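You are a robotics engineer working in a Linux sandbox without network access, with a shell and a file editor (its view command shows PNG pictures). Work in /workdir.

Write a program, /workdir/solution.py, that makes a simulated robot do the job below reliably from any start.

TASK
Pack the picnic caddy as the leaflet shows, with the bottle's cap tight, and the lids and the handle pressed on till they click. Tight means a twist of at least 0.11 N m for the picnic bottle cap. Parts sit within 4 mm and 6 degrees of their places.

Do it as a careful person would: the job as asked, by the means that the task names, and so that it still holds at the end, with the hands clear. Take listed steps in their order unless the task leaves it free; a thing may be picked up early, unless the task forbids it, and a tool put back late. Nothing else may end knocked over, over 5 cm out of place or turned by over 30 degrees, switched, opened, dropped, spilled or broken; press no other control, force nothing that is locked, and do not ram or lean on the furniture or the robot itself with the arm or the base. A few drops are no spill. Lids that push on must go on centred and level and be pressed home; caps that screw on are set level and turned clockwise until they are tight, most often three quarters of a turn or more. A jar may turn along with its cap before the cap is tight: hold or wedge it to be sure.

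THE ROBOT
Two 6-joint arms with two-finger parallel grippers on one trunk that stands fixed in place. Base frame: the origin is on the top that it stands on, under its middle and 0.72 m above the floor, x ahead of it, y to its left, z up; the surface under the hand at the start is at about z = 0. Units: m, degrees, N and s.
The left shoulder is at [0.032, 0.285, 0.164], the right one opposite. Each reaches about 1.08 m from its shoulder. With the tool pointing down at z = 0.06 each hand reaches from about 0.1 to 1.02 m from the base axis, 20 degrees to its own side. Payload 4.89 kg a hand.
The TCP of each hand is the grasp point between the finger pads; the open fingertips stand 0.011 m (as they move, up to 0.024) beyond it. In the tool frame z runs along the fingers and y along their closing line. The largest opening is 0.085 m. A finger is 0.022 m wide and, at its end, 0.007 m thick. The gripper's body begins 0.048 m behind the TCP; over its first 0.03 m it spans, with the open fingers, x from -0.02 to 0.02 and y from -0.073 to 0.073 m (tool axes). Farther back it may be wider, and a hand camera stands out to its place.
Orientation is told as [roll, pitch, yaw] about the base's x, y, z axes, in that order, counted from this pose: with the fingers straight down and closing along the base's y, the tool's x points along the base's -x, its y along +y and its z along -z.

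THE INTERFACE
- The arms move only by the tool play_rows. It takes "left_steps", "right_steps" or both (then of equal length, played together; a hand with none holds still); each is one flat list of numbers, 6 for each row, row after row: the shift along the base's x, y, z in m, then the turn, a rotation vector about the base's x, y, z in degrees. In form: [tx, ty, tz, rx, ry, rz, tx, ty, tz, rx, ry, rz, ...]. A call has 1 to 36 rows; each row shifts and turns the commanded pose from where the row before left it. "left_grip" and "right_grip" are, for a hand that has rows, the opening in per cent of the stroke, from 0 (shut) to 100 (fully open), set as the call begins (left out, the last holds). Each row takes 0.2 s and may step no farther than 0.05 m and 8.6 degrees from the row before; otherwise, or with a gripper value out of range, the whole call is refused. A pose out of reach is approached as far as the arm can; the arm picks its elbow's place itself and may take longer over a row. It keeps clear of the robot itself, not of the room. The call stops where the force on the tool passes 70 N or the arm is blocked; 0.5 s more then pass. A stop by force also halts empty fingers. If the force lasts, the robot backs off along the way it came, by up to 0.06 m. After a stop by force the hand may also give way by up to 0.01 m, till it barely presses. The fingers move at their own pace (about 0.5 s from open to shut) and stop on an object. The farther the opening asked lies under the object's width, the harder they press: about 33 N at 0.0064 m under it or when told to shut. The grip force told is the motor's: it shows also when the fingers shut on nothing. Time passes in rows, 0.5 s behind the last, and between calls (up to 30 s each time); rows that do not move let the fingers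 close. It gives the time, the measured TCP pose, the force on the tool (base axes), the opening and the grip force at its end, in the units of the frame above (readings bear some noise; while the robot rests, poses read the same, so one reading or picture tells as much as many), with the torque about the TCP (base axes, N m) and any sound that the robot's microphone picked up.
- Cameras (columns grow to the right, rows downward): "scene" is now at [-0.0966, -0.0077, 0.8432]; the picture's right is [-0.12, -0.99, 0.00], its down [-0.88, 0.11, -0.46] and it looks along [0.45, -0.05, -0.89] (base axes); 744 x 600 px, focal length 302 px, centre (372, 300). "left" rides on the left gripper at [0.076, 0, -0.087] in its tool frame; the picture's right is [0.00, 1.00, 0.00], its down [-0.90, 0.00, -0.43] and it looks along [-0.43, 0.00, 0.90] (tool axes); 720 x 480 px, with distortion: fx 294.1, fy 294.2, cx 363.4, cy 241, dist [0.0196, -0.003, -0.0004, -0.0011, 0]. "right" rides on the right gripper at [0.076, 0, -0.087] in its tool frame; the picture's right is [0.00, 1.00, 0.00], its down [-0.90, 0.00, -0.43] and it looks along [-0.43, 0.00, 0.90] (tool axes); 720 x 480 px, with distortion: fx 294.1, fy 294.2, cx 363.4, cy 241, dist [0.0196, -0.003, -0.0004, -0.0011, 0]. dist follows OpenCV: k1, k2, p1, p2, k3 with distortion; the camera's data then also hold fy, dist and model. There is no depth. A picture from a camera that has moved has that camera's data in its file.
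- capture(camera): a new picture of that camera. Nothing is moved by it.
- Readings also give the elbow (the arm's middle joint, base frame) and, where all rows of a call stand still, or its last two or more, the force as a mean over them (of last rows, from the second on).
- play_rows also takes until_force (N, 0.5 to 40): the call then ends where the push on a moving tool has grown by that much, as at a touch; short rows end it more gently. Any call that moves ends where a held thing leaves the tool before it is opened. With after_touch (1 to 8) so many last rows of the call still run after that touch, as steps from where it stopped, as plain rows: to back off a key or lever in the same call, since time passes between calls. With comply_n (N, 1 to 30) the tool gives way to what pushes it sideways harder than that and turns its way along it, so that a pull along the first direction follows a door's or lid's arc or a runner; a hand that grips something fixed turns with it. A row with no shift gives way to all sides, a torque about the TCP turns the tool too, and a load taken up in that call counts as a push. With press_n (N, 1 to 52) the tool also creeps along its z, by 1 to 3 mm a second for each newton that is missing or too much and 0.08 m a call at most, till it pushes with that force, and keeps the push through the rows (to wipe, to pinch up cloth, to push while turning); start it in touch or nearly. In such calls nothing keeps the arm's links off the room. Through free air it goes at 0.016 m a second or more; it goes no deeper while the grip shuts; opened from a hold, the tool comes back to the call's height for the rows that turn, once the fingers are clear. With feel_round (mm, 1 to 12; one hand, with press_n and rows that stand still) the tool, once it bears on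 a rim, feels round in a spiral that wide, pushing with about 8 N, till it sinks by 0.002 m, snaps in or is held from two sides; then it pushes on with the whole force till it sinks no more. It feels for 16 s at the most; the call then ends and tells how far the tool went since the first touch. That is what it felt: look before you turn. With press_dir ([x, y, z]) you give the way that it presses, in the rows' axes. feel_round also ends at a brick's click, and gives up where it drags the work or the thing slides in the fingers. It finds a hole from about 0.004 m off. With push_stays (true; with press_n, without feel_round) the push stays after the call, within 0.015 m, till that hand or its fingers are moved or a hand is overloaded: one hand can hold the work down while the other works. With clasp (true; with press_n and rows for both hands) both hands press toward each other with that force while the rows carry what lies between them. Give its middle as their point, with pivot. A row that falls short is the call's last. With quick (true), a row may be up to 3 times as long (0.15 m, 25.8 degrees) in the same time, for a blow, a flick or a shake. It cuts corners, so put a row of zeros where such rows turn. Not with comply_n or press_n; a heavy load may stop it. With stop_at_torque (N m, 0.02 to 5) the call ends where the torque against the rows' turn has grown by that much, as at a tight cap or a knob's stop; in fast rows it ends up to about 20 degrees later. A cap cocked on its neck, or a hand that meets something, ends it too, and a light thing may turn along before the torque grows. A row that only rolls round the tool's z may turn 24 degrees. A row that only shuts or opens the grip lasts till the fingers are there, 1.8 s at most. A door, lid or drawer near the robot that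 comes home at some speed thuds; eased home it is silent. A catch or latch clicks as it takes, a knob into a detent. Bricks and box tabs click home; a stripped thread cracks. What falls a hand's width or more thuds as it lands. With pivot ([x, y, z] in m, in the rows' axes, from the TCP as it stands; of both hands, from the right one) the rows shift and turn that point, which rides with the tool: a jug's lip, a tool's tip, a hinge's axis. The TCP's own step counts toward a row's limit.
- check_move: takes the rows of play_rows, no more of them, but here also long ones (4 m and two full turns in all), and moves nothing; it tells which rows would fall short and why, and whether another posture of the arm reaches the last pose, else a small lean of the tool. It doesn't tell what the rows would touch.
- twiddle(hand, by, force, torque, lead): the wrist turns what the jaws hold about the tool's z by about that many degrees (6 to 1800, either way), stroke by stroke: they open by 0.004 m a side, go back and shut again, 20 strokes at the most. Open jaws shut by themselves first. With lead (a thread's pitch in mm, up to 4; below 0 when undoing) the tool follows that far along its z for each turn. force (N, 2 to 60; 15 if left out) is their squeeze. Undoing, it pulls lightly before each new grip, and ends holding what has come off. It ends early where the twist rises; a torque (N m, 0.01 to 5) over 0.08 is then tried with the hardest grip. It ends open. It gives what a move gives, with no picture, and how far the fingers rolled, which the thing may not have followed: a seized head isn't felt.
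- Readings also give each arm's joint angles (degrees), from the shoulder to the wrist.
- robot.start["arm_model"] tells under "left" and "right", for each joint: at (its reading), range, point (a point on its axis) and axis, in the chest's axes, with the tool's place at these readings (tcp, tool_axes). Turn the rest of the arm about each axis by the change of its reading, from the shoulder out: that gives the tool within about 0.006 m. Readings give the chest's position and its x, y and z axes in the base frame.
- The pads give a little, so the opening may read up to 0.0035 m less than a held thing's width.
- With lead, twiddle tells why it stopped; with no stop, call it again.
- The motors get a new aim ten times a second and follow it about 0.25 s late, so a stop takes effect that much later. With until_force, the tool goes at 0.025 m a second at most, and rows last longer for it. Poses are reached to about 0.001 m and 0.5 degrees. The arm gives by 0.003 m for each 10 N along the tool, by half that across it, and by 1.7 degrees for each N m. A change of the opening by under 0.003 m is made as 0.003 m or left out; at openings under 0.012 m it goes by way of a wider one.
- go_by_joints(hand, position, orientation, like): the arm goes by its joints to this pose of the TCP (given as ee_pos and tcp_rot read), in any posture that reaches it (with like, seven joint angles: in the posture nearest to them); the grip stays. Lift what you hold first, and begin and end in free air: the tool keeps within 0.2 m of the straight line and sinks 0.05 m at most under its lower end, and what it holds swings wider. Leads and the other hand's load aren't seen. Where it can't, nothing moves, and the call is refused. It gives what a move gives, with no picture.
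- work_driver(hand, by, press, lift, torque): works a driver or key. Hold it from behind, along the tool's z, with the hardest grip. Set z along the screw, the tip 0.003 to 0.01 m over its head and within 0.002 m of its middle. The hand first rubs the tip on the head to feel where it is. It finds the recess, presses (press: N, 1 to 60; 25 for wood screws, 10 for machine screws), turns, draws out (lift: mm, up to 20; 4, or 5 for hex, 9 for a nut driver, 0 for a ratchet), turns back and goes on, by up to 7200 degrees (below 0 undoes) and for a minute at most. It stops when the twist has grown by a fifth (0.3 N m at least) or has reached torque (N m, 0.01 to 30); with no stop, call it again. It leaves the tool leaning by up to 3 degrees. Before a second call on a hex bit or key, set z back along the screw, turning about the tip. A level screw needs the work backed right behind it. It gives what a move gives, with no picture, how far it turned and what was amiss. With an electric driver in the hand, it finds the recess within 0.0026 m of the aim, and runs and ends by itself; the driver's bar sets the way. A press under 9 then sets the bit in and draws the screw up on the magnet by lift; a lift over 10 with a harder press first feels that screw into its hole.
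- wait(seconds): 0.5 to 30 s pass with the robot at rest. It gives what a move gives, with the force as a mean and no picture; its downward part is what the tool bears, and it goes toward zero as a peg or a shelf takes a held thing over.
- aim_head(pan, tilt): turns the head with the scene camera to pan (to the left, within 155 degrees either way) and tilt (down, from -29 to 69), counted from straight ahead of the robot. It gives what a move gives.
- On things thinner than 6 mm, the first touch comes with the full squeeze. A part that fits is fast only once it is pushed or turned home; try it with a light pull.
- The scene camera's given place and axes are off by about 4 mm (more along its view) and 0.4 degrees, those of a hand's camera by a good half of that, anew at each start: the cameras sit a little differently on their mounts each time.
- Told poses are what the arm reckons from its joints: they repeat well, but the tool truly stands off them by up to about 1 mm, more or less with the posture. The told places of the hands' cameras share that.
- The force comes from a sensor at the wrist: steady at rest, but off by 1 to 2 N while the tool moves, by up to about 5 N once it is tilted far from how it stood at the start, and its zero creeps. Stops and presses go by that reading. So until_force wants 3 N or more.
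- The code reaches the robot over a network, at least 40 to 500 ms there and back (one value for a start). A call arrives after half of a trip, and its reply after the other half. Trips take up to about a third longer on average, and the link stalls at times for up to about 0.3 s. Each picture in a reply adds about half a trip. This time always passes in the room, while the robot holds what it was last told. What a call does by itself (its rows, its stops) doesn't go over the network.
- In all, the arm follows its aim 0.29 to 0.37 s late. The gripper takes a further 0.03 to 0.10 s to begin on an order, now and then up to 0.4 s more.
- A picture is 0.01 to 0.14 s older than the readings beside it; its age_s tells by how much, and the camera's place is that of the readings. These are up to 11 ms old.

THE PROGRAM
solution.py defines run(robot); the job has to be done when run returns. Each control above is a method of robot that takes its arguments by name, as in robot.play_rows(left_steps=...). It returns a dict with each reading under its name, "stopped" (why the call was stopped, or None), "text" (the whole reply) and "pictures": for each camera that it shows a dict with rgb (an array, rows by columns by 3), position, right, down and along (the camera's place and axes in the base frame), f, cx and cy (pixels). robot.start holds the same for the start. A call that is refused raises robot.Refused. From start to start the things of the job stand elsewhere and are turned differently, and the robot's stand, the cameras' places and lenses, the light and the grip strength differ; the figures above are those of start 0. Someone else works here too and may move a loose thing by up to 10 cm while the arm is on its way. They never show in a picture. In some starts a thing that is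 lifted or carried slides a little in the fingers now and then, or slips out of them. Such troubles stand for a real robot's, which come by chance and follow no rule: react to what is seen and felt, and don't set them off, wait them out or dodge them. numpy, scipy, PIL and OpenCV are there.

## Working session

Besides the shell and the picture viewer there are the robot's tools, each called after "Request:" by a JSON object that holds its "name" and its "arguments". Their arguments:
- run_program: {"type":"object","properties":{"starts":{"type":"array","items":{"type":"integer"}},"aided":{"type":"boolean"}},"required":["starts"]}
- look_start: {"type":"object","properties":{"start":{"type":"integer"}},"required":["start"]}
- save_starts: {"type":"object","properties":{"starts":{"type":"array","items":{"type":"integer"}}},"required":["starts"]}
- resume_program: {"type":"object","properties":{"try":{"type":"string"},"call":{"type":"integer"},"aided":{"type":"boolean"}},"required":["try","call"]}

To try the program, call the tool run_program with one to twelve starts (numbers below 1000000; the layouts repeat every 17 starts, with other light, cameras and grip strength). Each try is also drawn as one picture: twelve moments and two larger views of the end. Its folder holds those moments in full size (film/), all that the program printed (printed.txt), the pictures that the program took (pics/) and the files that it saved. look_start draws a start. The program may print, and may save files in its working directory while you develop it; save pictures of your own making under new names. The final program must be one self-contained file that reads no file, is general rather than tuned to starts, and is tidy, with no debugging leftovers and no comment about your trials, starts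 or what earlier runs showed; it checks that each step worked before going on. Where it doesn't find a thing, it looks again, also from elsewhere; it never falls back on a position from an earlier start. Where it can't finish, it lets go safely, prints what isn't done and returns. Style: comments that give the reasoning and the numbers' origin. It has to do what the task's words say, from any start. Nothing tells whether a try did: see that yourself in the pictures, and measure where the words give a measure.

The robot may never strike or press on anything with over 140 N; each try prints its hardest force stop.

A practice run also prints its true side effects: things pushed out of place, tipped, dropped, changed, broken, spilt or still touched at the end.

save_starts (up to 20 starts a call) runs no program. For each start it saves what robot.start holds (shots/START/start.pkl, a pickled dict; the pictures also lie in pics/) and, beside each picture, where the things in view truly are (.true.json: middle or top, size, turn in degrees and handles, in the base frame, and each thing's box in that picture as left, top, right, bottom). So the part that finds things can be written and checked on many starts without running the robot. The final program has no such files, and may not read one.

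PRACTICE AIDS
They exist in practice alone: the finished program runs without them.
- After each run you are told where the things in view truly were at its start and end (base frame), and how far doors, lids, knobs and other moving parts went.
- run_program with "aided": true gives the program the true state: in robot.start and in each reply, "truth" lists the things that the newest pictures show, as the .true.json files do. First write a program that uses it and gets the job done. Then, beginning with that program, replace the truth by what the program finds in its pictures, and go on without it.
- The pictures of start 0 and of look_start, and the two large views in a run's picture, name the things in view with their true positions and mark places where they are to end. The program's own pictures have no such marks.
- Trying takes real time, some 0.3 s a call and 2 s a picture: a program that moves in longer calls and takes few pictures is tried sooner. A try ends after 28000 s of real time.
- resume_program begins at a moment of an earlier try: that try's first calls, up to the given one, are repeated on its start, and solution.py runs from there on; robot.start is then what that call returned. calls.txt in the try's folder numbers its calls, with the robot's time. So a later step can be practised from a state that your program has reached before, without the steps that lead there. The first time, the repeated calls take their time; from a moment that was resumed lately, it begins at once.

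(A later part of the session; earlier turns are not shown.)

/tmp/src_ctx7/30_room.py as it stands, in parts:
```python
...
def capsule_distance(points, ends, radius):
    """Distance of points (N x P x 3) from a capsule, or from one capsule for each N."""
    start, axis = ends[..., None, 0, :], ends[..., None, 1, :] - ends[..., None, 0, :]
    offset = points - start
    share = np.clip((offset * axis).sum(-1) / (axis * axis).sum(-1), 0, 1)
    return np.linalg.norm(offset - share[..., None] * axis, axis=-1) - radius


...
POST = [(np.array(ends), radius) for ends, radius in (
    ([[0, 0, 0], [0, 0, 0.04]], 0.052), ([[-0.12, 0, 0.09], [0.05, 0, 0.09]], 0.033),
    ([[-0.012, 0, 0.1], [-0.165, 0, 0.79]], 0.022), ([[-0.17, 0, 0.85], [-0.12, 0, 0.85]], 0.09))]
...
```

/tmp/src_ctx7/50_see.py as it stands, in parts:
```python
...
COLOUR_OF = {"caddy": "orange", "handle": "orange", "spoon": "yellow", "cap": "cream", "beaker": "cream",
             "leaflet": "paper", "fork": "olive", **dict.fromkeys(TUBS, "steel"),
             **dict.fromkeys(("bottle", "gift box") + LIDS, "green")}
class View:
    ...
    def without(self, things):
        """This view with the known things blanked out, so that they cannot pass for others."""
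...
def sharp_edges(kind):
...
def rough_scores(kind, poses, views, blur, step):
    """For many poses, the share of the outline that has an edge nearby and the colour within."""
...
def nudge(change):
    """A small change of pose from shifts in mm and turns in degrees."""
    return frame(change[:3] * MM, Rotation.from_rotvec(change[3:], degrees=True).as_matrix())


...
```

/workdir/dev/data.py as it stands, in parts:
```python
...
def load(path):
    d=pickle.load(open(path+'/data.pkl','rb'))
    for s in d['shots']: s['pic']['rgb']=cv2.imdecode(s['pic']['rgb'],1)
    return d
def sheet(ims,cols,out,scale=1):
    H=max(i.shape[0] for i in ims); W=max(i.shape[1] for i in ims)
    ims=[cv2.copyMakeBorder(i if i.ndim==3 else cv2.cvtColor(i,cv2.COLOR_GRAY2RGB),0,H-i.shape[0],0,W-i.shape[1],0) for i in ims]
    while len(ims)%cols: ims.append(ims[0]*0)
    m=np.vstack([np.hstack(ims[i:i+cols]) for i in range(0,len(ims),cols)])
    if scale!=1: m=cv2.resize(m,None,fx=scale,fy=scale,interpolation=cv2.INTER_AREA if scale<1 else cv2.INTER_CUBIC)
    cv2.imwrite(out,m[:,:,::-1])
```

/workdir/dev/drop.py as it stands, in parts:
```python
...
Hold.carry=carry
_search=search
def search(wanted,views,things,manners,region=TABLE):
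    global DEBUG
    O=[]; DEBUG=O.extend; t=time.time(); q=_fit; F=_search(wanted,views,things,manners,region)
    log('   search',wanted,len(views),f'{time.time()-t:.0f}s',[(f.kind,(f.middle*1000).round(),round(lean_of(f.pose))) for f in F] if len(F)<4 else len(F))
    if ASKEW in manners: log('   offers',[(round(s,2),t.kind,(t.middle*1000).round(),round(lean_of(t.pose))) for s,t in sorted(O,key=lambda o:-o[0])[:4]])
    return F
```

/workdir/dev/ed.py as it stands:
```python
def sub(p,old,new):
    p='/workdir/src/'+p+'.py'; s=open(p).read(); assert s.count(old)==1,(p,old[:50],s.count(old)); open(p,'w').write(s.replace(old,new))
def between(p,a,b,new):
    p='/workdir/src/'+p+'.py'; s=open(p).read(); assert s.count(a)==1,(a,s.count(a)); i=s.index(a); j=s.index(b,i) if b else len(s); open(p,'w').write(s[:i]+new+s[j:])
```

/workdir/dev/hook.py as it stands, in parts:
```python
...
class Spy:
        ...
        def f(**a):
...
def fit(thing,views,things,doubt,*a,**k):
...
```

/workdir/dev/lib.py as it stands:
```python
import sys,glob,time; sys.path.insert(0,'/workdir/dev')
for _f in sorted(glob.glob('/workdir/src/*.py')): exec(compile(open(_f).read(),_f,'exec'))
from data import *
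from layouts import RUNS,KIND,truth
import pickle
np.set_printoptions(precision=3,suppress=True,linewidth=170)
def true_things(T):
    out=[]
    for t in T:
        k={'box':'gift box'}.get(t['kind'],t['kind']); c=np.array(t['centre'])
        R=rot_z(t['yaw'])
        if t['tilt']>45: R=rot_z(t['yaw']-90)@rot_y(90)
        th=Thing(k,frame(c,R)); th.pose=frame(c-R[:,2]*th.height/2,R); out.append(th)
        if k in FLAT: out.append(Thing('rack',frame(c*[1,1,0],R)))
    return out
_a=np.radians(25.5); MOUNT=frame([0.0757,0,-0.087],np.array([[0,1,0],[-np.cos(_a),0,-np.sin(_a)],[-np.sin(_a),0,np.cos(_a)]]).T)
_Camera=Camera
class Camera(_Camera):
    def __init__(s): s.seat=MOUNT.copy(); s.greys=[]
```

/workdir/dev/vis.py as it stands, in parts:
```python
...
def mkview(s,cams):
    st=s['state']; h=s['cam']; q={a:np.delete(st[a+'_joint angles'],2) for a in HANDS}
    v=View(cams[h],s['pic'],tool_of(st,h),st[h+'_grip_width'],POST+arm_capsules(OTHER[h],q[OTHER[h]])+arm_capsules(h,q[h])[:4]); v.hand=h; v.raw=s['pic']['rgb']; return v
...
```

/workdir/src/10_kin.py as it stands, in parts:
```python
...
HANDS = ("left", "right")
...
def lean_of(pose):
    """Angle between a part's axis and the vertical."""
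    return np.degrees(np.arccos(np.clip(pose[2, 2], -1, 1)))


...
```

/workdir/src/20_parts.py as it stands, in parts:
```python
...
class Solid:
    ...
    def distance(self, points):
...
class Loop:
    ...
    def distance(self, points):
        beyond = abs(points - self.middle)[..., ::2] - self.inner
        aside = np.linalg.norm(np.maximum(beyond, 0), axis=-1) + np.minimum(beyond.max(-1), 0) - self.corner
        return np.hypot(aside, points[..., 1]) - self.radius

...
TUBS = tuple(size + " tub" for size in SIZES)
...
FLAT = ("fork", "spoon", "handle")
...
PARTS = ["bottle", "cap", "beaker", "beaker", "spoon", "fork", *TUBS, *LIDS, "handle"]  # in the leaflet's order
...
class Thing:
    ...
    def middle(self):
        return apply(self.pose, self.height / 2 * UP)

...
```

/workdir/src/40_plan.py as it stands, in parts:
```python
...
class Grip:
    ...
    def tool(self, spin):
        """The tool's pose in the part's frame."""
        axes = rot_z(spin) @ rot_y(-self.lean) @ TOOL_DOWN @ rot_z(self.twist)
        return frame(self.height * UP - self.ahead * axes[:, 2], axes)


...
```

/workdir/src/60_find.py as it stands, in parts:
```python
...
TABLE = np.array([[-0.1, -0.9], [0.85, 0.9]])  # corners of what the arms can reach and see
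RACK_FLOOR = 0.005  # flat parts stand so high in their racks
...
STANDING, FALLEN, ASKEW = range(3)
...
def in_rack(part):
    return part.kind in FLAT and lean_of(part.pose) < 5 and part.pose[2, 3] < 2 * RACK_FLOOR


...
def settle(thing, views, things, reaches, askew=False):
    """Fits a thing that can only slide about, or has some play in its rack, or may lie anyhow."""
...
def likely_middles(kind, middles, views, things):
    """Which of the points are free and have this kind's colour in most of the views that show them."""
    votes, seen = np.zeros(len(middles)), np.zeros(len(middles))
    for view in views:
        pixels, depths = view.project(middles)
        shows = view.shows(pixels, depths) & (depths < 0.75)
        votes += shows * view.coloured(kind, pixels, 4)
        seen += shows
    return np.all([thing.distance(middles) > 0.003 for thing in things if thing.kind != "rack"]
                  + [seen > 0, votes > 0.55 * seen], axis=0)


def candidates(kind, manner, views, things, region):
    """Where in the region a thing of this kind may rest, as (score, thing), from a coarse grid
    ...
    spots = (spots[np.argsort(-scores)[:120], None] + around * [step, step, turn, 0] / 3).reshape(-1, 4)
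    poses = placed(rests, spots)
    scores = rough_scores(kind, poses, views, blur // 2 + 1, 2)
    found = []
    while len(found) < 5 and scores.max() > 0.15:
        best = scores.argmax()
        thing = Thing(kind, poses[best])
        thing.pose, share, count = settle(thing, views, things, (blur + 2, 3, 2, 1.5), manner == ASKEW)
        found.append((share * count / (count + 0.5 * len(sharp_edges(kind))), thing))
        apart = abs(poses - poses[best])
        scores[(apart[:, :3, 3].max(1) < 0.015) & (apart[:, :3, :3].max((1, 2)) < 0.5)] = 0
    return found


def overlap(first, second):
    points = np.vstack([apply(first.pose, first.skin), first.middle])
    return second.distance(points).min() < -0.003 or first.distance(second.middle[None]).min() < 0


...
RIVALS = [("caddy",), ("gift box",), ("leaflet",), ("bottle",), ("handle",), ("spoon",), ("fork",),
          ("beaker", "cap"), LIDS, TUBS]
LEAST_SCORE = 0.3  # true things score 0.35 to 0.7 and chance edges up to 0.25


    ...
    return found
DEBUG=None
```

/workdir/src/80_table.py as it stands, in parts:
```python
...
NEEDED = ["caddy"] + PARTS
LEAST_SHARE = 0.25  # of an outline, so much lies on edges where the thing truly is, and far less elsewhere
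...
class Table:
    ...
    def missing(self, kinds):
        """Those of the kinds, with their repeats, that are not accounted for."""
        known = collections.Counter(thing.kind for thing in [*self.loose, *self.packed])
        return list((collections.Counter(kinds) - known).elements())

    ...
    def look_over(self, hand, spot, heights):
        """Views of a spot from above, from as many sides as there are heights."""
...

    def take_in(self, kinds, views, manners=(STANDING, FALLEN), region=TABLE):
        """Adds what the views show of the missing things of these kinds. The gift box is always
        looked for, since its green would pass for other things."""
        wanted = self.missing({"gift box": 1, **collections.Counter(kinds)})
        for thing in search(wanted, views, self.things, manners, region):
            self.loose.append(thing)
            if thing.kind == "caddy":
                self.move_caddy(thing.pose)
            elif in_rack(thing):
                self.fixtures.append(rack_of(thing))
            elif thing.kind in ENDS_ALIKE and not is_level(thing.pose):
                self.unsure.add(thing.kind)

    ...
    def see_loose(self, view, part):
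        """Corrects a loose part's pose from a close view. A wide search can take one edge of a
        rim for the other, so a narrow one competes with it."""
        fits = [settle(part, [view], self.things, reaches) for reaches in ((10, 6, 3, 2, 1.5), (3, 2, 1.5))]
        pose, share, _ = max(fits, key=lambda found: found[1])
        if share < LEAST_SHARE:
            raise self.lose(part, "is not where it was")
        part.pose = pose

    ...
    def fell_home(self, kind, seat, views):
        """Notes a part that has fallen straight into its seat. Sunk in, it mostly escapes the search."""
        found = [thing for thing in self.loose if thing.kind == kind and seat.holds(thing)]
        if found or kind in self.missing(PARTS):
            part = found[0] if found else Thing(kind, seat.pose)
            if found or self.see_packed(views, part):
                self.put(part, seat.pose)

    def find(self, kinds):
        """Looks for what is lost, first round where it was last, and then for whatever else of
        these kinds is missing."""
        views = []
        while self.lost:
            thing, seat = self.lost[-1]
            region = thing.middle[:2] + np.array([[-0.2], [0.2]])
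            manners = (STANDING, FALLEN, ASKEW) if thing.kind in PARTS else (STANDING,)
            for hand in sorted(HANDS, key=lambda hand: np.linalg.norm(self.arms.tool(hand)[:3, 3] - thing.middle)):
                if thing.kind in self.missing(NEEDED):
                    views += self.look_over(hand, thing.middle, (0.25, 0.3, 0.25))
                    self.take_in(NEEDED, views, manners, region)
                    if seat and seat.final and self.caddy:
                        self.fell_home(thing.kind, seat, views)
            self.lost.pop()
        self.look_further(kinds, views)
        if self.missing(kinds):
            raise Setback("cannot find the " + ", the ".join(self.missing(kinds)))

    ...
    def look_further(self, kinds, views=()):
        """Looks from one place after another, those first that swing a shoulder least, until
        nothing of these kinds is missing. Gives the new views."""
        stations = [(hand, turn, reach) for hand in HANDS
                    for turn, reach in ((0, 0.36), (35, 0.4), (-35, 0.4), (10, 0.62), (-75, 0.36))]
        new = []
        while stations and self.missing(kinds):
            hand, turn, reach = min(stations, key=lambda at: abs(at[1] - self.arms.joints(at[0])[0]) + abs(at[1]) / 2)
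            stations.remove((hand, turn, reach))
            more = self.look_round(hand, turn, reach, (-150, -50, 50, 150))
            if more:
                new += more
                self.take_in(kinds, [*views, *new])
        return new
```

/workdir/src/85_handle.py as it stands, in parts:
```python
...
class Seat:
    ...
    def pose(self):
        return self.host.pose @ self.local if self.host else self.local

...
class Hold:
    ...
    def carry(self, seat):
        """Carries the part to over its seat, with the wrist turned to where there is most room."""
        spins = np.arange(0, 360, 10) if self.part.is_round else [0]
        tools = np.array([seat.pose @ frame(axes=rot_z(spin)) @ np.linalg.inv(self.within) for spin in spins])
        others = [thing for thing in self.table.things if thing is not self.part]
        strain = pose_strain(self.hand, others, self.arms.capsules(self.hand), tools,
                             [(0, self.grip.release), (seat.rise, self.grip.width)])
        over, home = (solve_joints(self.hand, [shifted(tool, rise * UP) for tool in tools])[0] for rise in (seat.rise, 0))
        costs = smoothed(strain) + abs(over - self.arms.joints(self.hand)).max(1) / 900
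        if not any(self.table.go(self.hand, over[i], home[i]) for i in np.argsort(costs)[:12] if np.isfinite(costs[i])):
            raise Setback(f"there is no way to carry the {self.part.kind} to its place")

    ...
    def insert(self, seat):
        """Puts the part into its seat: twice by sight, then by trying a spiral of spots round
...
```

```bash
cd /workdir; ./sm 028 | cut -c1-900; grep -h "DROPS" runs/028*/log.txt; for s in 14; do sed -n '/== pack the cap/,/== tighten/p' runs/028_start$s/log.txt | grep "fit\|SETB\|search\|offers\|plan" | cut -c1-220 | head -24; done
```

```text
-- runs/028_start11
bottle <l0> z0;cap <l0> z13 z0;tighten the cap <r0> turned 72 sank 0.42 TNone turned 282 sank 2.32 TNone turned 492 sank 3.62 TNone turned 702 sank 5.52 TNone turned 715 sank 5.02 Tone;beaker <l0> DROP !!the beaker has slipped out of the fingers;beaker <r0> z0;beaker <l60> z2;spoon <l0> DROP (thud) !!the spoon has slipped out of the fingers;spoon <l60> =>0 z0 <r0> z0;fork <l0> z1;small tub <r0> z0;medium tub <l0> z1;large tub <r0> DROP (thud) !!the large tub has slipped out of the fingers;large tub <r0> =>0 <r0> <r20> z1;small lid <l0> DROP (thud) !!the small lid has slipped out of the fingers;small lid !!there is no way to take the small lid;small lid !!there is no way to take the small lid;small lid !!there is no way to take the small lid;small lid !!there is no way to take the small lid;small lid !!there is no way to take the small lid;small lid !!there is no way to take the small lid
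-- runs/028_start14
bottle <r0> z0;cap <l30> !!the cap is not where it was;cap <l90> !!the cap is not where it was;cap <l-90> !!the cap is not where it was;cap <r0> <r-15> z0;tighten the cap <r0> turned 126 sank 0.88 TNone turned 335 sank 2.98 TNone turned 545 sank 4.08 TNone turned 716 sank 6.28 Tone;beaker <l0> !!the beaker is not where it was;beaker <l0> DROP !!the beaker has slipped out of the fingers;beaker <r0> z0;spoon <r0> DROP (thud) !!the spoon has slipped out of the fingers;spoon !!there is no way to take the spoon;spoon !!there is no way to take the spoon;spoon !!there is no way to take the spoon;spoon !!there is no way to take the spoon;spoon !!there is no way to take the spoon;spoon !!there is no way to take the spoon
-- runs/028_start15
bottle <r0> z0;cap <r0> z0;tighten the cap <r0> turned 209 sank 1.16 TNone turned 419 sank 3.96 TNone turned 630 sank 5.16 TNone turned 718 sank 6.06 Tone;beaker <r0> DROP (thud) !!the beaker has slipped out of the fingers;beaker <r0> z0;beaker <r0> z0;spoon <r0> LEFT !!the spoon has slipped out of the fingers;spoon <r0> DROP (thud) !!the spoon has slipped out of the fingers;spoon <l-90> =>89 !!there is no way to carry the spoon to its place;spoon !!there is no way to carry the spoon to its place;spoon <l-90> =>89 !!there is no way to carry the spoon to its place;spoon !!there is no way to carry the spoon to its place;spoon <l-90> =>89 !!there is no way to carry the spoon to its place
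-- runs/028_start16
bottle <r0> z0;cap <r0> z0;tighten the cap <r0> turned 173 sank 1.28 TNone turned 383 sank 5.28 TNone turned 593 sank 5.08 TNone turned 716 sank 6.08 Tone;beaker <l0> DROP !!the beaker has slipped out of the fingers;beaker <r45> z2;beaker <r0> z0;spoon <l0> DROP !!the spoon has slipped out of the fingers;spoon <r40> =>0 z1 <r0> !!the spoon is not where it was !!cannot find the spoon !!cannot find the spoon !!cannot find the spoon !!cannot find the spoon;spoon <r0> !!the spoon is not where it was
DROPS ['beaker', 'spoon', 'large tub', 'small lid']
DROPS ['beaker', 'spoon', 'large tub', 'small lid']
DROPS ['beaker', 'spoon', 'large tub', 'small lid']
DROPS ['beaker', 'spoon', 'large tub', 'small lid']
   plan left lean 30 cost 5.9
     fit cap d=[1.09 1.59 0.  ] r=[-0.    0.   -1.37] share=0.03 n=61 err=[ 560.2 1176.9    9.5]
     fit cap d=[ 0.3  -0.16  0.  ] r=[ 0.    0.   -0.56] share=0.03 n=61 err=[ 559.4 1175.2    9.5]
SETBACK the cap is not where it was
   search ['cap'] 0 0s []
   offers []
   search ['cap'] 3 0s [('cap', array([728., 492.,  21.]), 90)]
   offers [(np.float64(0.51), 'cap', array([728., 492.,  21.]), 90), (np.float64(0.47), 'cap', array([758., 497.,  21.]), 90), (np.float64(0.42), 'cap', array([745., 480.,  21.]), 90), (np.float64(0.4), 'cap', array([769
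   plan left lean 90 cost 1.24
     fit cap d=[2.05 2.63 0.  ] r=[ 0.   -0.   -0.47] share=0.05 n=46 err=[ 493.3 1109.9    9.5]
     fit cap d=[0.11 0.94 0.  ] r=[-0.    0.   -0.65] share=0.05 n=46 err=[ 491.4 1108.2    9.5]
SETBACK the cap is not where it was
   search ['cap'] 3 2s [('cap', array([665., 488.,  20.]), 90)]
   offers [(np.float64(0.38), 'cap', array([665., 488.,  20.]), 90), (np.float64(0.38), 'cap', array([645., 488.,  20.]), 90), (np.float64(0.37), 'cap', array([691., 488.,  20.]), 90), (np.float64(0.36), 'cap', array([62
   plan left lean -90 cost 1.18
     fit cap d=[ 1.18 -0.37  0.  ] r=[ 0.    0.   -0.67] share=0.19 n=62 err=[ 429.6 1102.2    9.5]
     fit cap d=[ 0.68 -0.32  0.  ] r=[0.   0.   0.49] share=0.20 n=62 err=[ 429.1 1102.2    9.5]
SETBACK the cap is not where it was
   search ['cap'] 3 2s []
   offers [(np.float64(0.32), 'cap', array([825., 622.,  80.]), 90), (np.float64(0.29), 'cap', array([618., 487.,  20.]), 90), (np.float64(0.29), 'cap', array([825., 622.,  57.]), 90), (np.float64(0.28), 'cap', array([64
   search ['cap'] 6 3s []
   offers [(np.float64(0.32), 'cap', array([825., 622.,  80.]), 90), (np.float64(0.29), 'cap', array([825., 622.,  57.]), 90), (np.float64(0.28), 'cap', array([648., 487.,  20.]), 90), (np.float64(0.27), 'cap', array([62
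   search ['cap'] 10 1s [('cap', array([ 235., -616.,   10.]), 0)]
   plan right lean 0 cost 4.21
```

```bash
cd /workdir && sed -n '/^DROP spoon/,$p' runs/028_start15/log.txt | grep -v "^     off\|capture" | cut -c1-220 | head -60
```

```text
DROP spoon f 0.4571142638496607 tilt 0
#240 t=446 play_ r n=2 {'right_grip': 32.941} p=[ 289.4 -279.7  321.8] F=[-0.6 -0.2 -0.3] T=[ 0.04 -0.08 -0.01] w=28.1/0  {'heard': 'thud'} 
#241 t=448 play_ r n=2 {'right_grip': 0.0} p=[ 289.4 -279.6  321.8] F=[-0.5  0.1 -0.3] T=[ 0.   -0.07 -0.02] w=0.0/32   
#242 t=450 wait r n=0 {'seconds': 1.0} p=[ 289.4 -279.6  321.8] F=[-0.6  0.1  0. ] T=[-0.01 -0.07 -0.02] w=0.0/33   
    true [('spoon', [0.198, -0.309, 0.003], -65.0, 90)]
SETBACK the spoon has slipped out of the fingers
#245 t=454 play_ r n=16  p=[ 315.4 -263.2  250. ] F=[-0.7  0.4  0.1] T=[-0.06 -0.09 -0.01] w=0.0/32   
#248 t=459 play_ r n=21  p=[ 316.  -263.6  300.1] F=[-0.7  0.3 -0.2] T=[-0.03 -0.11 -0.03] w=0.0/33   
#251 t=464 play_ r n=21  p=[ 315.4 -262.9  249.6] F=[-0.4  0.2  0.2] T=[-0.01 -0.06 -0.01] w=0.0/33   
   search ['spoon'] 3 1s [('spoon', array([ 199., -308.,    3.]), 90)]
   offers [(np.float64(0.55), 'spoon', array([ 199., -308.,    3.]), 90), (np.float64(0.45), 'spoon', array([ 198., -309.,    3.]), 90), (np.float64(0.36), 'spoon', array([ 233., -292.,    3.]), 90), (np.float64(0.36), '
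== pack the spoon
#253 t=471 play_ r n=16  p=[ 184.4 -214.4  699.5] F=[-0.1  0.1  0.1] T=[-0.01 -0.01 -0.02] w=0.0/33   
#254 t=472 play_ l n=2 {'left_grip': 100.0} p=[293.6 362.8 700. ] F=[-0.2  0.2  0.1] T=[-0.04 -0.07 -0.03] w=85.1/0   
   plan left lean -90 cost 5.25
#256 t=480 play_ l n=34  p=[ 232.  -292.7   81.6] F=[-0.4  0.4  0.7] T=[-0.06 -0.09  0.  ] w=85.1/0   
     fit spoon d=[-0.21  0.15  0.  ] r=[0.   0.   0.09] share=0.73 n=78 err=[0.9 1.  0.2]
     fit spoon d=[-0.19  0.15  0.  ] r=[-0.  -0.   0.1] share=0.72 n=78 err=[0.9 1.  0.2]
#258 t=482 play_ l n=3  p=[ 230.9 -293.1   66.9] F=[-0.4  0.   0. ] T=[-0.01 -0.09  0.  ] w=85.1/0   
     fit spoon d=[-0.15 -0.41 -0.  ] r=[-0.   -0.   -0.09] share=0.72 n=78 err=[0.7 0.6 0.2]
     fit spoon d=[-0.15 -0.41  0.  ] r=[-0.    0.   -0.09] share=0.72 n=78 err=[0.7 0.6 0.2]
#260 t=485 play_ l n=10 {'until_force': 6, 'left_grip': 30.588} p=[ 230.3 -293.3   26.2] F=[-0.6  0.4 -0.1] T=[-0.07 -0.11 -0.02] w=26.4/0   
#261 t=487 play_ l n=7 {'until_force': 3} p=[ 231.  -293.3   23.7] F=[-0.5  0.1  3.1] T=[ 0.01 -0.07 -0.01] w=26.4/0   
#262 t=488 play_ l n=2 {'left_grip': 4.706} p=[ 231.  -293.3   24.2] F=[-1.1  1.2  4.3] T=[-0.03 -0.06 -0.02] w=11.9/31   
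#263 t=491 play_ l n=8  p=[ 230.9 -292.8   77.9] F=[-0.7  0.2 -0.4] T=[-0.03 -0.15 -0.01] w=11.9/31   
   stopover [ 551.57 -288.43    2.64] 89.5
SETBACK there is no way to carry the spoon to its place
== pack the spoon
#264 t=492 play_ l n=4 {'until_force': 8} p=[ 231.1 -293.8   64.2] F=[-0.4  0.1  0. ] T=[-0.04 -0.09 -0.01] w=11.9/31   
#265 t=494 play_ l n=5 {'until_force': 4} p=[ 231.3 -294.1   57. ] F=[-0.4  0.4  0.3] T=[-0.09 -0.09  0.01] w=11.9/31   
     foot [ 0.32 -0.85 32.8 ]
#266 t=495 play_ l n=3 {'until_force': 4} p=[ 231.2 -292.6   53.9] F=[-0.3  0.   0.2] T=[-0.01 -0.06  0.  ] w=11.9/31   
     foot [ 0.22  0.65 29.7 ]
#267 t=497 play_ l n=3 {'until_force': 4} p=[ 231.1 -293.6   51.9] F=[-0.7  0.1  0.3] T=[-0.02 -0.15 -0.02] w=11.9/32   
     foot [ 0.12 -0.35 27.7 ]
#268 t=501 play_ l n=19 {'until_force': 4} p=[ 230.7 -293.6   24.1] F=[-0.2 -0.2  0.9] T=[-0.01 -0.07  0.  ] w=11.9/32 STOP stopped in row 17 (left hand): the force on the tool changed  
#269 t=502 play_ l n=2 {'left_grip': 28.235} p=[ 230.7 -293.6   24.1] F=[-0.4  0.1  0.1] T=[-0.02 -0.08 -0.01] w=24.1/0   
#270 t=504 play_ l n=5  p=[ 230.6 -293.5   49.3] F=[-0.2  0.  -0.3] T=[ 0.   -0.05 -0.02] w=24.1/0   
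#271 t=506 play_ l n=6  p=[ 230.4 -293.4  104. ] F=[-0.3  0.3  0. ] T=[-0.07 -0.09 -0.04] w=24.1/0   
SETBACK there is no way to carry the spoon to its place
== pack the spoon
#272 t=509 play_ r n=4  p=[ 185.6 -214.6  700.5] F=[-0.5  0.4  0.1] T=[-0.05 -0.06 -0.01] w=0.0/34   
#273 t=510 play_ l n=2 {'left_grip': 100.0} p=[ 230.4 -293.5  103.9] F=[-0.4  0.1  0.1] T=[-0.05 -0.11 -0.04] w=84.8/0   
   plan left lean -90 cost 5.27
#275 t=512 play_ l n=4  p=[ 231.8 -293.4   81.7] F=[-0.5 -0.1  0.1] T=[-0.01 -0.13  0.01] w=84.8/0   
     fit spoon d=[-0.16  0.18  0.  ] r=[-0.   -0.   -0.01] share=0.72 n=78 err=[0.3 0.4 0.2]
     fit spoon d=[-0.15  0.18 -0.  ] r=[ 0.    0.   -0.02] share=0.72 n=78 err=[0.3 0.4 0.2]
#277 t=514 play_ l n=3  p=[ 229.6 -293.6   67.1] F=[-0.5 -0.2  0.1] T=[ 0.01 -0.12 -0.02] w=84.8/0   
     fit spoon d=[-0.2  -0.18  0.  ] r=[ 0.   -0.   -0.06] share=0.70 n=78 err=[0.1 0.3 0.2]
     fit spoon d=[-0.2  -0.18  0.  ] r=[ 0.    0.   -0.06] share=0.70 n=78 err=[0.1 0.3 0.2]
#279 t=516 play_ l n=10 {'until_force': 6, 'left_grip': 30.588} p=[ 231.6 -293.7   26.2] F=[-0.3  0.4 -0.1] T=[-0.07 -0.07  0.02] w=26.4/0   
#280 t=519 play_ l n=7 {'until_force': 3} p=[ 230.  -293.6   23.8] F=[-0.6  0.3  0.7] T=[-0.04 -0.08 -0.03] w=26.4/0 STOP stopped in row 7 (left hand): the force on the tool changed   
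#281 t=520 play_ l n=2 {'left_grip': 4.706} p=[ 230.2 -293.6   24.3] F=[-0.7  0.   0.7] T=[-0.03 -0.17 -0.02] w=11.9/28   
#282 t=522 play_ l n=8  p=[ 230.2 -293.6   79.4] F=[-0.2  0.5 -0.1] T=[-0.08 -0.06 -0.05] w=11.9/28   
   stopover [ 551.57 -288.43    2.64] 89.5
SETBACK there is no way to carry the spoon to its place
== pack the spoon
#283 t=524 play_ l n=4 {'until_force': 8} p=[ 230.1 -293.5   64.6] F=[-0.2  0.6 -0.3] T=[-0.11 -0.08 -0.02] w=11.9/28   
#284 t=526 play_ l n=5 {'until_force': 4} p=[ 230.3 -293.5   56.6] F=[-0.4  0.5  0.2] T=[-0.09 -0.12 -0.03] w=11.9/28   
     foot [ 0.1  0.1 32.3]
```

```bash
cd /workdir && for f in runs/01[4-9]*/log.txt runs/02*/log.txt; do grep -B6 "left the tool" $f | awk -v f=$f '/^#/ && /p=\[/ {match($0,/t=[0-9]*/); t=substr($0,RSTART,RLENGTH); match($0,/p=\[[^]]*\]/); p=substr($0,RSTART,RLENGTH); match($0,/w=[0-9.\/]*/); w=substr($0,RSTART,RLENGTH); a=b; b=c; c=t" "p" "w} /left the tool/ && /^#/ {print substr(f,6,12), a," > ",b," > ",c}' | sed 's/  */ /g'; done; grep -l "slipped out" runs/01[4-9]*/printed.txt runs/02[0-47]*/printed.txt; ls runs | sed 's/_start.*//' | sort | uniq -c | tail -16 | paste -sd' '
```

```text
014_start15/ t=397 p=[538.4 342.2 58.8] w=41.6/28 > t=400 p=[538.2 341.9 114.1] w=41.6/28 > t=404 p=[ 430.4 -107.4 151.8] w=33.7/0
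019_start3/l t=650 p=[238.6 -4.1 195.5] w=53.2/1 > t=652 p=[239.7 -3. 201.4] w=30.4/3 > t=655 p=[240.9 -4.4 201.5] w=33.6/0
026_start18/ t=156 p=[ 581.4 -326.9 170.4] w=54.0/0 > t=158 p=[ 581.3 -326.9 170.6] w=31.9/34 > t=160 p=[ 580.8 -326.8 225. ] w=21.3/0
026_start22/ t=407 p=[ 528.7 -362.6 36.8] w=76.4/0 > t=409 p=[ 528.7 -362.6 37. ] w=54.0/31 > t=412 p=[ 529.2 -362.8 92. ] w=45.2/0
027_start73/ t=361 p=[422. 123.8 66.7] w=76.4/0 > t=363 p=[422. 123.8 66.9] w=53.2/38 > t=364 p=[422.2 123.8 105.4] w=46.4/0
027_start77/ t=343 p=[ 320.9 -175.3 66.2] w=54.0/31 > t=346 p=[ 320.5 -175.4 121.8] w=54.0/31 > t=347 p=[ 342.5 -131.3 166.3] w=46.0/0
028_start15/ t=411 p=[ 276.4 -353.4 135.1] w=28.1/0 > t=412 p=[ 276.4 -353.4 135.2] w=5.6/39 > t=414 p=[ 276. -353.2 186.8] w=0.0/32
runs/027_start73/printed.txt
runs/027_start77/printed.txt
      1 013       1 014       1 015       1 016       1 017       1 018       4 019       4 020       1 021       1 022       8 023       4 024       1 025       4 026       5 027       4 028
```

```bash
cd /workdir && grep -n "capture" runs/028_start14/log.txt | awk -F'[ :]' '{print $4,$5}' | head -50 | paste -sd' '; grep -n "search\|SETB\|==" runs/028_start14/log.txt | cut -c1-200 | head -12;  sed -n '/== pack the beaker/,/DROP b/p' runs/028_start14/log.txt | grep "fit\|SETB\|search\|offers\|plan" | cut -c1-220 | head
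```

```text
left shot0 left shot1 left shot2 left shot3 right shot4 right shot5 right shot6 right shot7 left shot8 left shot9 left shot10 left shot11 left shot12 left shot13 right shot14 right shot15 right shot16 right shot17 right shot18 right shot19 right shot20 right shot21 right shot22 right shot23 right shot24 right shot25 right shot26 left shot27 right shot28 right shot29 right shot30 left shot31 left shot32 left shot33 left shot34 left shot35 left shot36 left shot37 left shot38 right shot39 right shot40 right shot41 right shot42 right shot43 right shot44 right shot45 right shot46 right shot47 right shot48 right shot49
29:   search ['gift box', 'caddy', 'leaflet', 'bottle', 'handle', 'spoon', 'fork'] 8 29s 7
68:   search ['gift box', 'caddy', 'leaflet', 'bottle', 'handle', 'spoon', 'fork', 'cap', 'beaker', 'beaker', 'small tub', 'medium tub', 'large tub', 'small lid', 'medium lid', 'large lid'] 20 100s 16
69:== pack the bottle
121:== pack the cap
133:SETBACK the cap is not where it was
134:   search ['cap'] 0 0s []
145:   search ['cap'] 3 0s [('cap', array([728., 492.,  21.]), 90)]
147:== pack the cap
158:SETBACK the cap is not where it was
168:   search ['cap'] 3 2s [('cap', array([665., 488.,  20.]), 90)]
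170:== pack the cap
178:SETBACK the cap is not where it was
   plan left lean 0 cost 1.14
     fit beaker d=[0.4 2.  0. ] r=[0. 0. 0.] share=0.02 n=106 err=[-44.7 -48.1  -0.5]
     fit beaker d=[ 0.31 -0.45  0.  ] r=[0. 0. 0.] share=0.02 n=106 err=[-44.8 -50.5  -0.5]
SETBACK the beaker is not where it was
   search ['beaker'] 3 0s [('beaker', array([364., 257.,  34.]), 0)]
   offers [(np.float64(0.72), 'beaker', array([364., 257.,  34.]), 0), (np.float64(0.19), 'beaker', array([351., 258.,  34.]), 0)]
   plan left lean 0 cost 1.15
     fit beaker d=[0.01 0.38 0.  ] r=[0. 0. 0.] share=0.86 n=106 err=[-1.1  0.3 -0.5]
     fit beaker d=[0.01 0.39 0.  ] r=[0. 0. 0.] share=0.86 n=106 err=[-1.1  0.3 -0.5]
     fit beaker d=[0.18 0.2  0.  ] r=[0. 0. 0.] share=0.85 n=106 err=[-1.   0.5 -0.5]
```

```bash
cd /workdir/dev && cat > pics.py <<'E'
# python pics.py RUN i j k .. : whole shots
from vis import *
D=pickle.load(open(f'/workdir/runs/{sys.argv[1]}/data.pkl','rb'))['shots']
sheet([cv2.resize(cv2.imdecode(D[int(i)]['pic']['rgb'],1),None,fx=0.8,fy=0.8,interpolation=cv2.INTER_AREA) for i in sys.argv[2:]],2,'/tmp/a.png')
E
sed -n '121,146p' ../runs/028_start14/log.txt | grep -o "shot[0-9]*" | paste -sd' '; OMP_NUM_THREADS=1 python pics.py 028_start14 27 28 29 30
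```

```text
shot27 shot28 shot29 shot30
```

View /tmp/a.png

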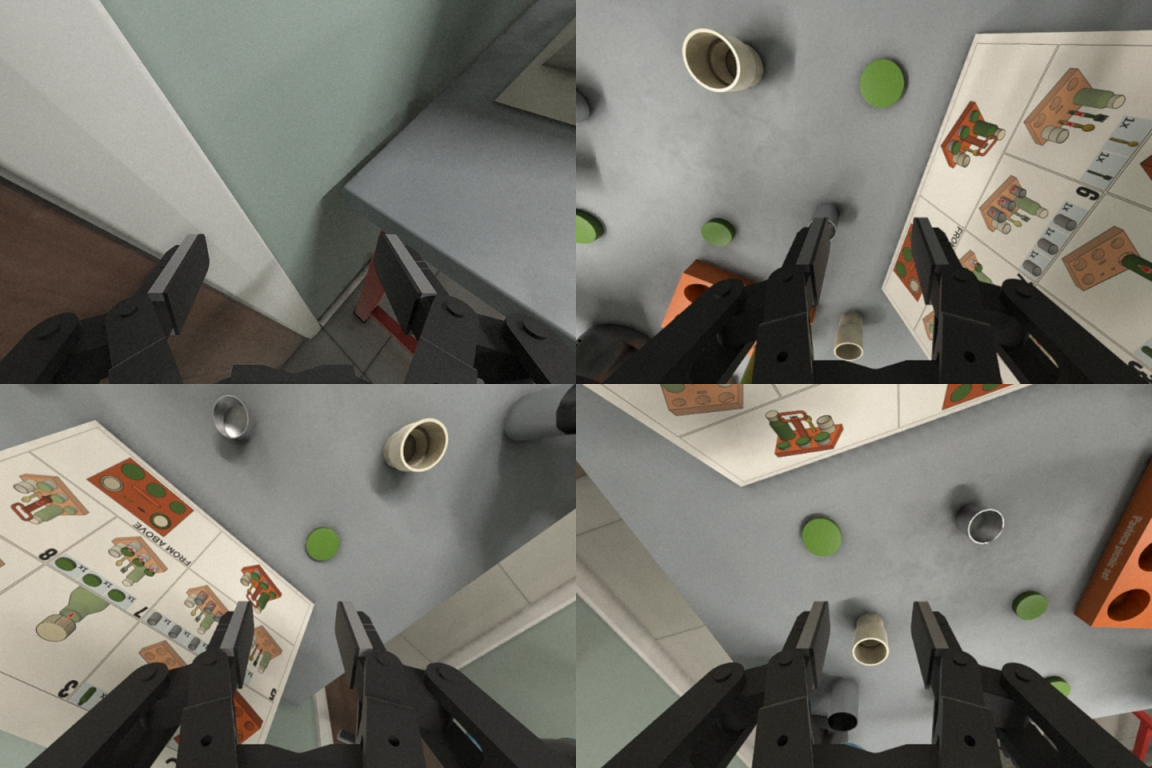

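```bash
cd /workdir/dev && cat t_false.py | head -30; cat > t_crit.py <<'E'
# true and false finds in the surveys of whole runs: score, oriented score, views that show it
from vis import *
class C0(Camera):
    def __init__(s): s.greys=[]
def load_run(run):
    D=pickle.load(open(f'/workdir/runs/{run}/data.pkl','rb'))['shots']; st=max(glob.glob(f'/workdir/runs/{run}/state*.pkl'),key=lambda f:int(f.split('state')[-1][:-4]))
    R=pickle.load(open(st,'rb')); cams={h:C0() for h in HANDS}
    for h in HANDS: cams[h].seat=R['seats'][h]; cams[h].greys=list(R['greys'][h])
    def view(s):
        s=dict(s); s['pic']=dict(s['pic'],rgb=cv2.imdecode(s['pic']['rgb'],1)); return mkview(s,cams)
    return D,R,view
def crit(t,V,T):
    per=[fit(t,[v],T,[1e-3,0,0,0,0,0],(1.5,))[1:] for v in V]
    return f"o={rough_scores(t.kind,t.pose[None],V,1,1)[0]:.2f} v={sum(n>20 for s,n in per)}"
if __name__=='__main__':
  for run in sys.argv[1:]:
    D,R,view=load_run(run); V=[view(s) for s in D if s['tag']=='']; T=[Thing(*t) for t in R['loose']+R['fixtures'] if t[0] not in('wall','next bench')]
    out=[]
    for t in T:
        if t.kind in PARTS:
            O=[o for o in T if o is not t]; W=[v.without([o for o in O if o.kind not in TUBS]) for v in V]; p,s,n=settle(t,W,O,(2,1.5)); out.append(f"{t.kind[0]+t.kind[-3:]} {s*n/(n+0.5*len(sharp_edges(t.kind))):.2f} {crit(t,W,O)}")
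    print(run,'TRUE',' | '.join(out)); W=[v.without(T) for v in V]; out=[]
    for k in ('cap','beaker','small tub','large tub','small lid','fork','spoon'):
        for m in (STANDING,FALLEN):
            out+=[f"{k[0]+k[-3:]}{m} {s:.2f} {crit(t,W,T)} @{t.middle[0]:.2f},{t.middle[1]:.2f}" for s,t in sorted(candidates(k,m,W,T,TABLE),key=lambda o:-o[0])[:2] if s>0.24]
    print(run,'FALSE',' | '.join(out),flush=True)
E
export OMP_NUM_THREADS=1 OPENBLAS_NUM_THREADS=1; (timeout 560 python t_crit.py 028_start14 027_start73 > /tmp/c1.txt 2>&1 & timeout 560 python t_crit.py 027_start77 028_start16 > /tmp/c2.txt 2>&1; wait); cat /tmp/c1.txt /tmp/c2.txt
```

```text
from vis import *
ims=[]
for i,kind in ((0,'fork'),(4,'fork'),(13,'bottle'),(14,'cap'),(14,'spoon'),(16,'bottle')):
    V=survey_views(i); T=true_things(truth(i)); C=[t for t in T if t.kind=='caddy']
    for h in HANDS: fit(C[0],[v for v in V if v.hand==h],C,[3,3,0,0,0,1],(6,3,2,1.5),calibrate=True)
    K=[t for t in T if t.kind in('caddy','leaflet','gift box')]
    c=sorted(candidates(kind,False,V,K,TABLE),key=lambda o:-o[0])
    print(i,kind,[(round(s,2),t.middle.round(2).tolist(),int(yaw_of(t.pose))) for s,t in c],[t.middle for t in T if t.kind==kind])
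    t=[t for s,t in c if all(np.linalg.norm(t.middle-u.middle)>0.008 for u in T if u.kind==kind)][0]
    vs=sorted(V,key=lambda v:-drawn(v,kind,t.pose[None])[3].sum())[:4]
    ims+=[overlay(v,K+[t],1.5,(t.middle,300,220),[t]) for v in vs]
sheet(ims,4,'/tmp/a.png')
028_start14 TRUE btle 0.60 o=0.73 v=7 | hdle 0.65 o=0.56 v=8 | soon 0.68 o=0.51 v=6 | fork 0.56 o=0.39 v=6 | bker 0.72 o=0.82 v=16 | bker 0.72 o=0.79 v=8 | ccap 0.26 o=0.39 v=2 | llid 0.77 o=0.78 v=9 | slid 0.74 o=0.79 v=17 | mlid 0.73 o=0.80 v=11 | mtub 0.66 o=0.78 v=7 | ltub 0.63 o=0.71 v=6 | stub 0.60 o=0.73 v=13
028_start14 FALSE ccap0 0.33 o=0.30 v=4 @0.24,-0.61 | ccap0 0.28 o=0.25 v=9 @0.42,-0.53 | ccap1 0.40 o=0.35 v=2 @0.75,0.51 | ccap1 0.35 o=0.38 v=3 @0.73,0.52 | bker1 0.25 o=0.26 v=3 @0.69,0.51 | bker1 0.24 o=0.31 v=9 @0.27,-0.53 | stub0 0.36 o=0.31 v=2 @0.02,-0.02 | stub0 0.29 o=0.32 v=6 @0.03,0.01 | stub1 0.37 o=0.39 v=3 @0.63,0.87 | stub1 0.36 o=0.38 v=2 @0.75,0.52 | ltub0 0.36 o=0.33 v=5 @0.01,0.03 | ltub0 0.32 o=0.33 v=5 @-0.00,0.02 | ltub1 0.31 o=0.34 v=9 @0.03,0.01 | ltub1 0.28 o=0.42 v=2 @0.76,0.54
027_start73 TRUE btle 0.57 o=0.75 v=13 | hdle 0.64 o=0.59 v=8 | soon 0.69 o=0.53 v=6 | fork 0.60 o=0.44 v=6 | bker 0.82 o=0.87 v=10 | bker 0.80 o=0.86 v=10 | ccap 0.77 o=0.76 v=11 | slid 0.84 o=0.78 v=9 | mlid 0.82 o=0.82 v=14 | llid 0.81 o=0.83 v=16 | ltub 0.71 o=0.79 v=8 | stub 0.65 o=0.76 v=13 | mtub 0.65 o=0.71 v=9
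027_start73 FALSE ccap0 0.32 o=0.34 v=9 @0.42,-0.53 | ccap0 0.27 o=0.19 v=5 @0.28,-0.55 | ccap1 0.45 o=0.41 v=2 @0.77,0.54 | ccap1 0.42 o=0.37 v=2 @0.76,0.52 | stub0 0.35 o=0.35 v=6 @0.02,0.02 | stub0 0.34 o=0.35 v=2 @0.02,-0.02 | stub1 0.42 o=0.43 v=2 @0.77,0.54 | stub1 0.35 o=0.40 v=5 @0.01,0.03 | ltub0 0.32 o=0.31 v=5 @0.03,0.03 | ltub0 0.29 o=0.30 v=3 @0.02,-0.02 | ltub1 0.34 o=0.37 v=3 @0.60,0.77 | ltub1 0.32 o=0.42 v=3 @0.60,0.79
027_start77 TRUE btle 0.53 o=0.76 v=10 | hdle 0.55 o=0.55 v=8 | soon 0.59 o=0.49 v=8 | fork 0.48 o=0.33 v=6 | ccap 0.77 o=0.80 v=9 | bker 0.71 o=0.82 v=14 | bker 0.68 o=0.81 v=14 | slid 0.74 o=0.80 v=15 | llid 0.69 o=0.79 v=8 | mlid 0.62 o=0.67 v=7 | mtub 0.54 o=0.75 v=13 | ltub 0.50 o=0.74 v=14 | stub 0.50 o=0.61 v=6
027_start77 FALSE ccap0 0.32 o=0.40 v=8 @0.42,-0.34 | ccap1 0.35 o=0.53 v=8 @0.29,-0.33 | ccap1 0.32 o=0.40 v=4 @0.28,-0.33 | stub0 0.33 o=0.39 v=5 @0.02,0.02 | stub0 0.25 o=0.33 v=9 @0.03,-0.02 | stub1 0.25 o=0.44 v=6 @0.12,-0.44 | stub1 0.25 o=0.37 v=14 @0.45,0.05 | ltub0 0.27 o=0.36 v=5 @0.00,-0.02 | ltub0 0.26 o=0.34 v=4 @0.01,0.03 | ltub1 0.34 o=0.38 v=8 @0.27,-0.33
028_start16 TRUE btle 0.55 o=0.75 v=12 | hdle 0.55 o=0.56 v=9 | soon 0.62 o=0.50 v=9 | fork 0.52 o=0.41 v=7 | ccap 0.81 o=0.84 v=10 | bker 0.79 o=0.76 v=7 | bker 0.65 o=0.73 v=13 | llid 0.77 o=0.79 v=14 | mlid 0.75 o=0.79 v=11 | slid 0.69 o=0.76 v=9 | stub 0.65 o=0.76 v=9 | mtub 0.65 o=0.70 v=6 | ltub 0.61 o=0.80 v=14
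028_start16 FALSE ccap0 0.25 o=0.15 v=12 @0.24,-0.41 | ccap1 0.56 o=0.56 v=1 @0.73,0.61 | ccap1 0.53 o=0.54 v=1 @0.75,0.65 | bker1 0.26 o=0.37 v=2 @0.74,0.58 | bker1 0.25 o=0.36 v=2 @0.75,0.59 | stub0 0.38 o=0.37 v=3 @0.02,-0.02 | stub0 0.26 o=0.37 v=8 @0.26,0.26 | stub1 0.40 o=0.35 v=1 @0.51,0.81 | stub1 0.31 o=0.32 v=1 @0.52,0.83 | ltub0 0.37 o=0.29 v=5 @0.02,0.03 | ltub0 0.33 o=0.35 v=4 @-0.00,0.02 | ltub1 0.35 o=0.31 v=1 @0.50,0.81 | ltub1 0.33 o=0.36 v=1 @0.51,0.82
```

```bash
cd /workdir && python - <<'E'
import sys; sys.path.insert(0,'dev')
from ed import *
sub('60_find','''    return part.kind in FLAT and lean_of(part.pose) < 5 and part.pose[2, 3] < 2 * RACK_FLOOR''','''    return part.kind in FLAT and lean_of(part.pose) < 10 and part.pose[2, 3] < 2 * RACK_FLOOR''')
sub('60_find','''    return np.all([thing.distance(middles) > 0.003 for thing in things if thing.kind != "rack"]
                  + [seen > 0, votes > 0.55 * seen], axis=0)''','''    free = [thing.distance(middles) > 0.003 for thing in things] + [capsule_distance(middles, *POST[0]) > 0.003]
    return np.all(free + [seen > 0, votes > 0.55 * seen], axis=0)''')
sub('60_find','''        found.append((share * count / (count + 0.5 * len(sharp_edges(kind))), thing))''','''        found.append((share * count / (count + 70), thing))  # one view shows some 70 points, and may mislead''')
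sub('60_find','''LEAST_SCORE = 0.3  # true things score 0.35 to 0.7 and chance edges up to 0.25
''','''# Things in good view score over 0.5 and half hidden ones over 0.3. Chance edges stay under 0.25,
# but the room's own cream and grey lines (door frame, skirting, tiles) come up to 0.42.
LEAST_SCORE, SURE_SCORE = 0.28, 0.45
''')
between('60_find','def search(','DEBUG=None','''def search(wanted, views, things, manners, region=TABLE, eager=False):
    """Looks for things of the wanted kinds (a list, with repeats) and gives those it finds. The
    less usual manners of resting are only tried while there is no sure find. A cream or grey
    thing has to be a sure find, unless the search is eager."""
    wanted, found = list(wanted), []
    for kinds in RIVALS:
        offers = []
        for manner, kind in itertools.product(manners, kinds):
            sure = sum(score > SURE_SCORE and thing.kind == kind for score, thing in offers)
            if wanted.count(kind) > sure and (manner == STANDING or kind in PARTS):
                # The known things are blanked out, but for the caddy where something may lie on it.
                known = [thing for thing in things + found if manner != ASKEW or thing.kind != "caddy"]
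                offers += candidates(kind, manner, [view.without(known) for view in views], things + found, region)
        if DEBUG: DEBUG(offers)
        least = SURE_SCORE if COLOUR_OF[kinds[0]] in ("cream", "steel") and not eager else LEAST_SCORE
        for score, thing in sorted(offers, key=lambda offer: -offer[0]):
            hollow = ("caddy", "rack") if thing.kind in FLAT else ("caddy",)
            solid = [other for other in things + found if other.kind not in hollow]
            if score > least and thing.kind in wanted and not any(overlap(thing, other) for other in solid):
                wanted.remove(thing.kind)
                found.append(thing)
    return found
''')
sub('80_table','''manners=(STANDING, FALLEN), region=TABLE):''','''manners=(STANDING, FALLEN), region=TABLE, eager=False):''')
sub('80_table','''search(wanted, views, self.things, manners, region):''','''search(wanted, views, self.things, manners, region, eager):''')
between('80_table','        """Corrects a loose part','        if share < LEAST_SHARE:','''        """Corrects a loose part's pose from a close view. A wide search can take one edge of a
        rim for the other, so a narrow one competes with it. In a wide slot a part leans either way."""
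        others = [thing for thing in self.things if thing is not part]
        starts = [part.pose @ nudge(np.array([0, 0, 0, lean, 0, 0])) for lean in (0, *(-6, 6) * in_rack(part))]
        pose, share, _ = max((settle(Thing(part.kind, start), [view], others, reaches) for start in starts
                              for reaches in ((10, 6, 3, 2, 1.5), (3, 2, 1.5))), key=lambda found: found[1])
''')
between('80_table','            for hand in sorted(HANDS, key=lambda hand: np.linalg.norm(self.arms.tool','            self.lost.pop()','''            hands = sorted(HANDS, key=lambda hand: np.linalg.norm(self.arms.tool(hand)[:3, 3] - thing.middle))
            for hand in hands:
                if thing.kind in self.missing(NEEDED):
                    views += self.look_over(hand, thing.middle, (0.25, 0.3, 0.25))
                    # What has fallen is sure to be near, so at the last a half hidden find will do.
                    self.take_in(NEEDED, views, manners, region, eager=bool(seat) and hand == hands[-1])
                    if seat and seat.final and self.caddy:
                        self.fell_home(thing.kind, seat, views)
''')
sub('80_table','''                self.take_in(kinds, [*views, *new])
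        return new''','''                self.take_in(kinds, [*views, *new])
        if self.missing(kinds):
            self.take_in(kinds, [*views, *new], eager=True)
        return new''')
sub('85_handle','''[(0, self.grip.release), (seat.rise, self.grip.width)])''','''[(0.004, self.grip.release), (seat.rise, self.grip.width)])  # pads may skim the table''')
E
python - <<'E'
s=open('/workdir/dev/drop.py').read()
s=s.replace("def search(wanted,views,things,manners,region=TABLE):","def search(wanted,views,things,manners,region=TABLE,eager=False):").replace("_search(wanted,views,things,manners,region)","_search(wanted,views,things,manners,region,eager)")
i=s.index('_search=search'); open('/workdir/dev/drop.py','w').write(s[:i])
t=s[i:].replace("round(s,2),t.kind,(t.middle*1000).round()","float(round(s,2)),t.kind,(t.middle*1000).round().tolist()").replace("else len(F))","else (len(F),'least',[(float(round(s,2)),t.kind) for s,t in sorted(O,key=lambda o:o[0]) if t in F][:3]))")
open('/workdir/dev/hook.py','a').write(t)
s=open('/workdir/dev/t_crit.py').read()
s=s.replace("s*n/(n+0.5*len(sharp_edges(t.kind))):.2f} {crit(t,W,O)}","s*n/(n+70):.2f}").replace(" {crit(t,W,T)}","").replace("if s>0.24]","if s>0.27 and not any(overlap(t,o) for o in T)]").replace("[:2]","[:1]")
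open('/workdir/dev/t_crit.py','w').write(s)
E
cd dev; export OMP_NUM_THREADS=1 OPENBLAS_NUM_THREADS=1; (timeout 570 python t_crit.py 028_start14 027_start73 024_start54 027_start69 > /tmp/c1.txt 2>&1 & timeout 570 python t_crit.py 027_start77 028_start16 024_start53 027_start78 > /tmp/c2.txt 2>&1; wait); cat /tmp/c1.txt /tmp/c2.txt | sed 's/ | / /g'
```

```text
028_start14 TRUE btle 0.58 hdle 0.65 soon 0.70 fork 0.55 bker 0.72 bker 0.71 ccap 0.18 llid 0.72 slid 0.72 mlid 0.68 mtub 0.64 ltub 0.61 stub 0.59
028_start14 FALSE ccap0 0.29 @0.24,-0.61 ccap1 0.32 @0.75,0.51 stub1 0.34 @0.63,0.87 ltub1 0.34 @0.74,0.53
027_start73 TRUE btle 0.56 hdle 0.64 soon 0.71 fork 0.59 bker 0.82 bker 0.79 ccap 0.72 slid 0.79 mlid 0.79 llid 0.78 ltub 0.70 stub 0.64 mtub 0.64
027_start73 FALSE ccap1 0.35 @0.76,0.55 stub1 0.38 @0.77,0.54 ltub1 0.32 @0.60,0.77
024_start54 TRUE btle 0.62 hdle 0.67 soon 0.70 fork 0.59 ccap 0.76 bker 0.72 bker 0.69 mlid 0.79 slid 0.76 llid 0.67 stub 0.64 ltub 0.64 mtub 0.63
024_start54 FALSE ccap1 0.34 @0.78,0.61 stub1 0.36 @0.48,-0.03 ltub1 0.35 @0.12,-0.43
027_start77 TRUE btle 0.52 hdle 0.55 soon 0.60 fork 0.47 ccap 0.72 bker 0.70 bker 0.67 slid 0.71 llid 0.64 mlid 0.57 mtub 0.53 ltub 0.49 stub 0.49
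027_start77 FALSE ccap1 0.29 @0.75,0.70
028_start16 TRUE btle 0.54 hdle 0.55 soon 0.63 fork 0.51 ccap 0.76 bker 0.78 bker 0.65 llid 0.73 mlid 0.71 slid 0.65 stub 0.64 mtub 0.63 ltub 0.60
028_start16 FALSE ccap1 0.42 @0.73,0.61 stub1 0.34 @0.51,0.81 ltub1 0.29 @0.50,0.81
024_start53 TRUE btle 0.69 hdle 0.65 soon 0.64 fork 0.57 bker 0.75 ccap 0.69 bker 0.70 slid 0.75 mlid 0.73 llid 0.73 stub 0.73 ltub 0.66 mtub 0.61
024_start53 FALSE ccap1 0.33 @0.77,0.65 stub1 0.34 @0.12,-0.44 ltub1 0.29 @0.59,0.82
```

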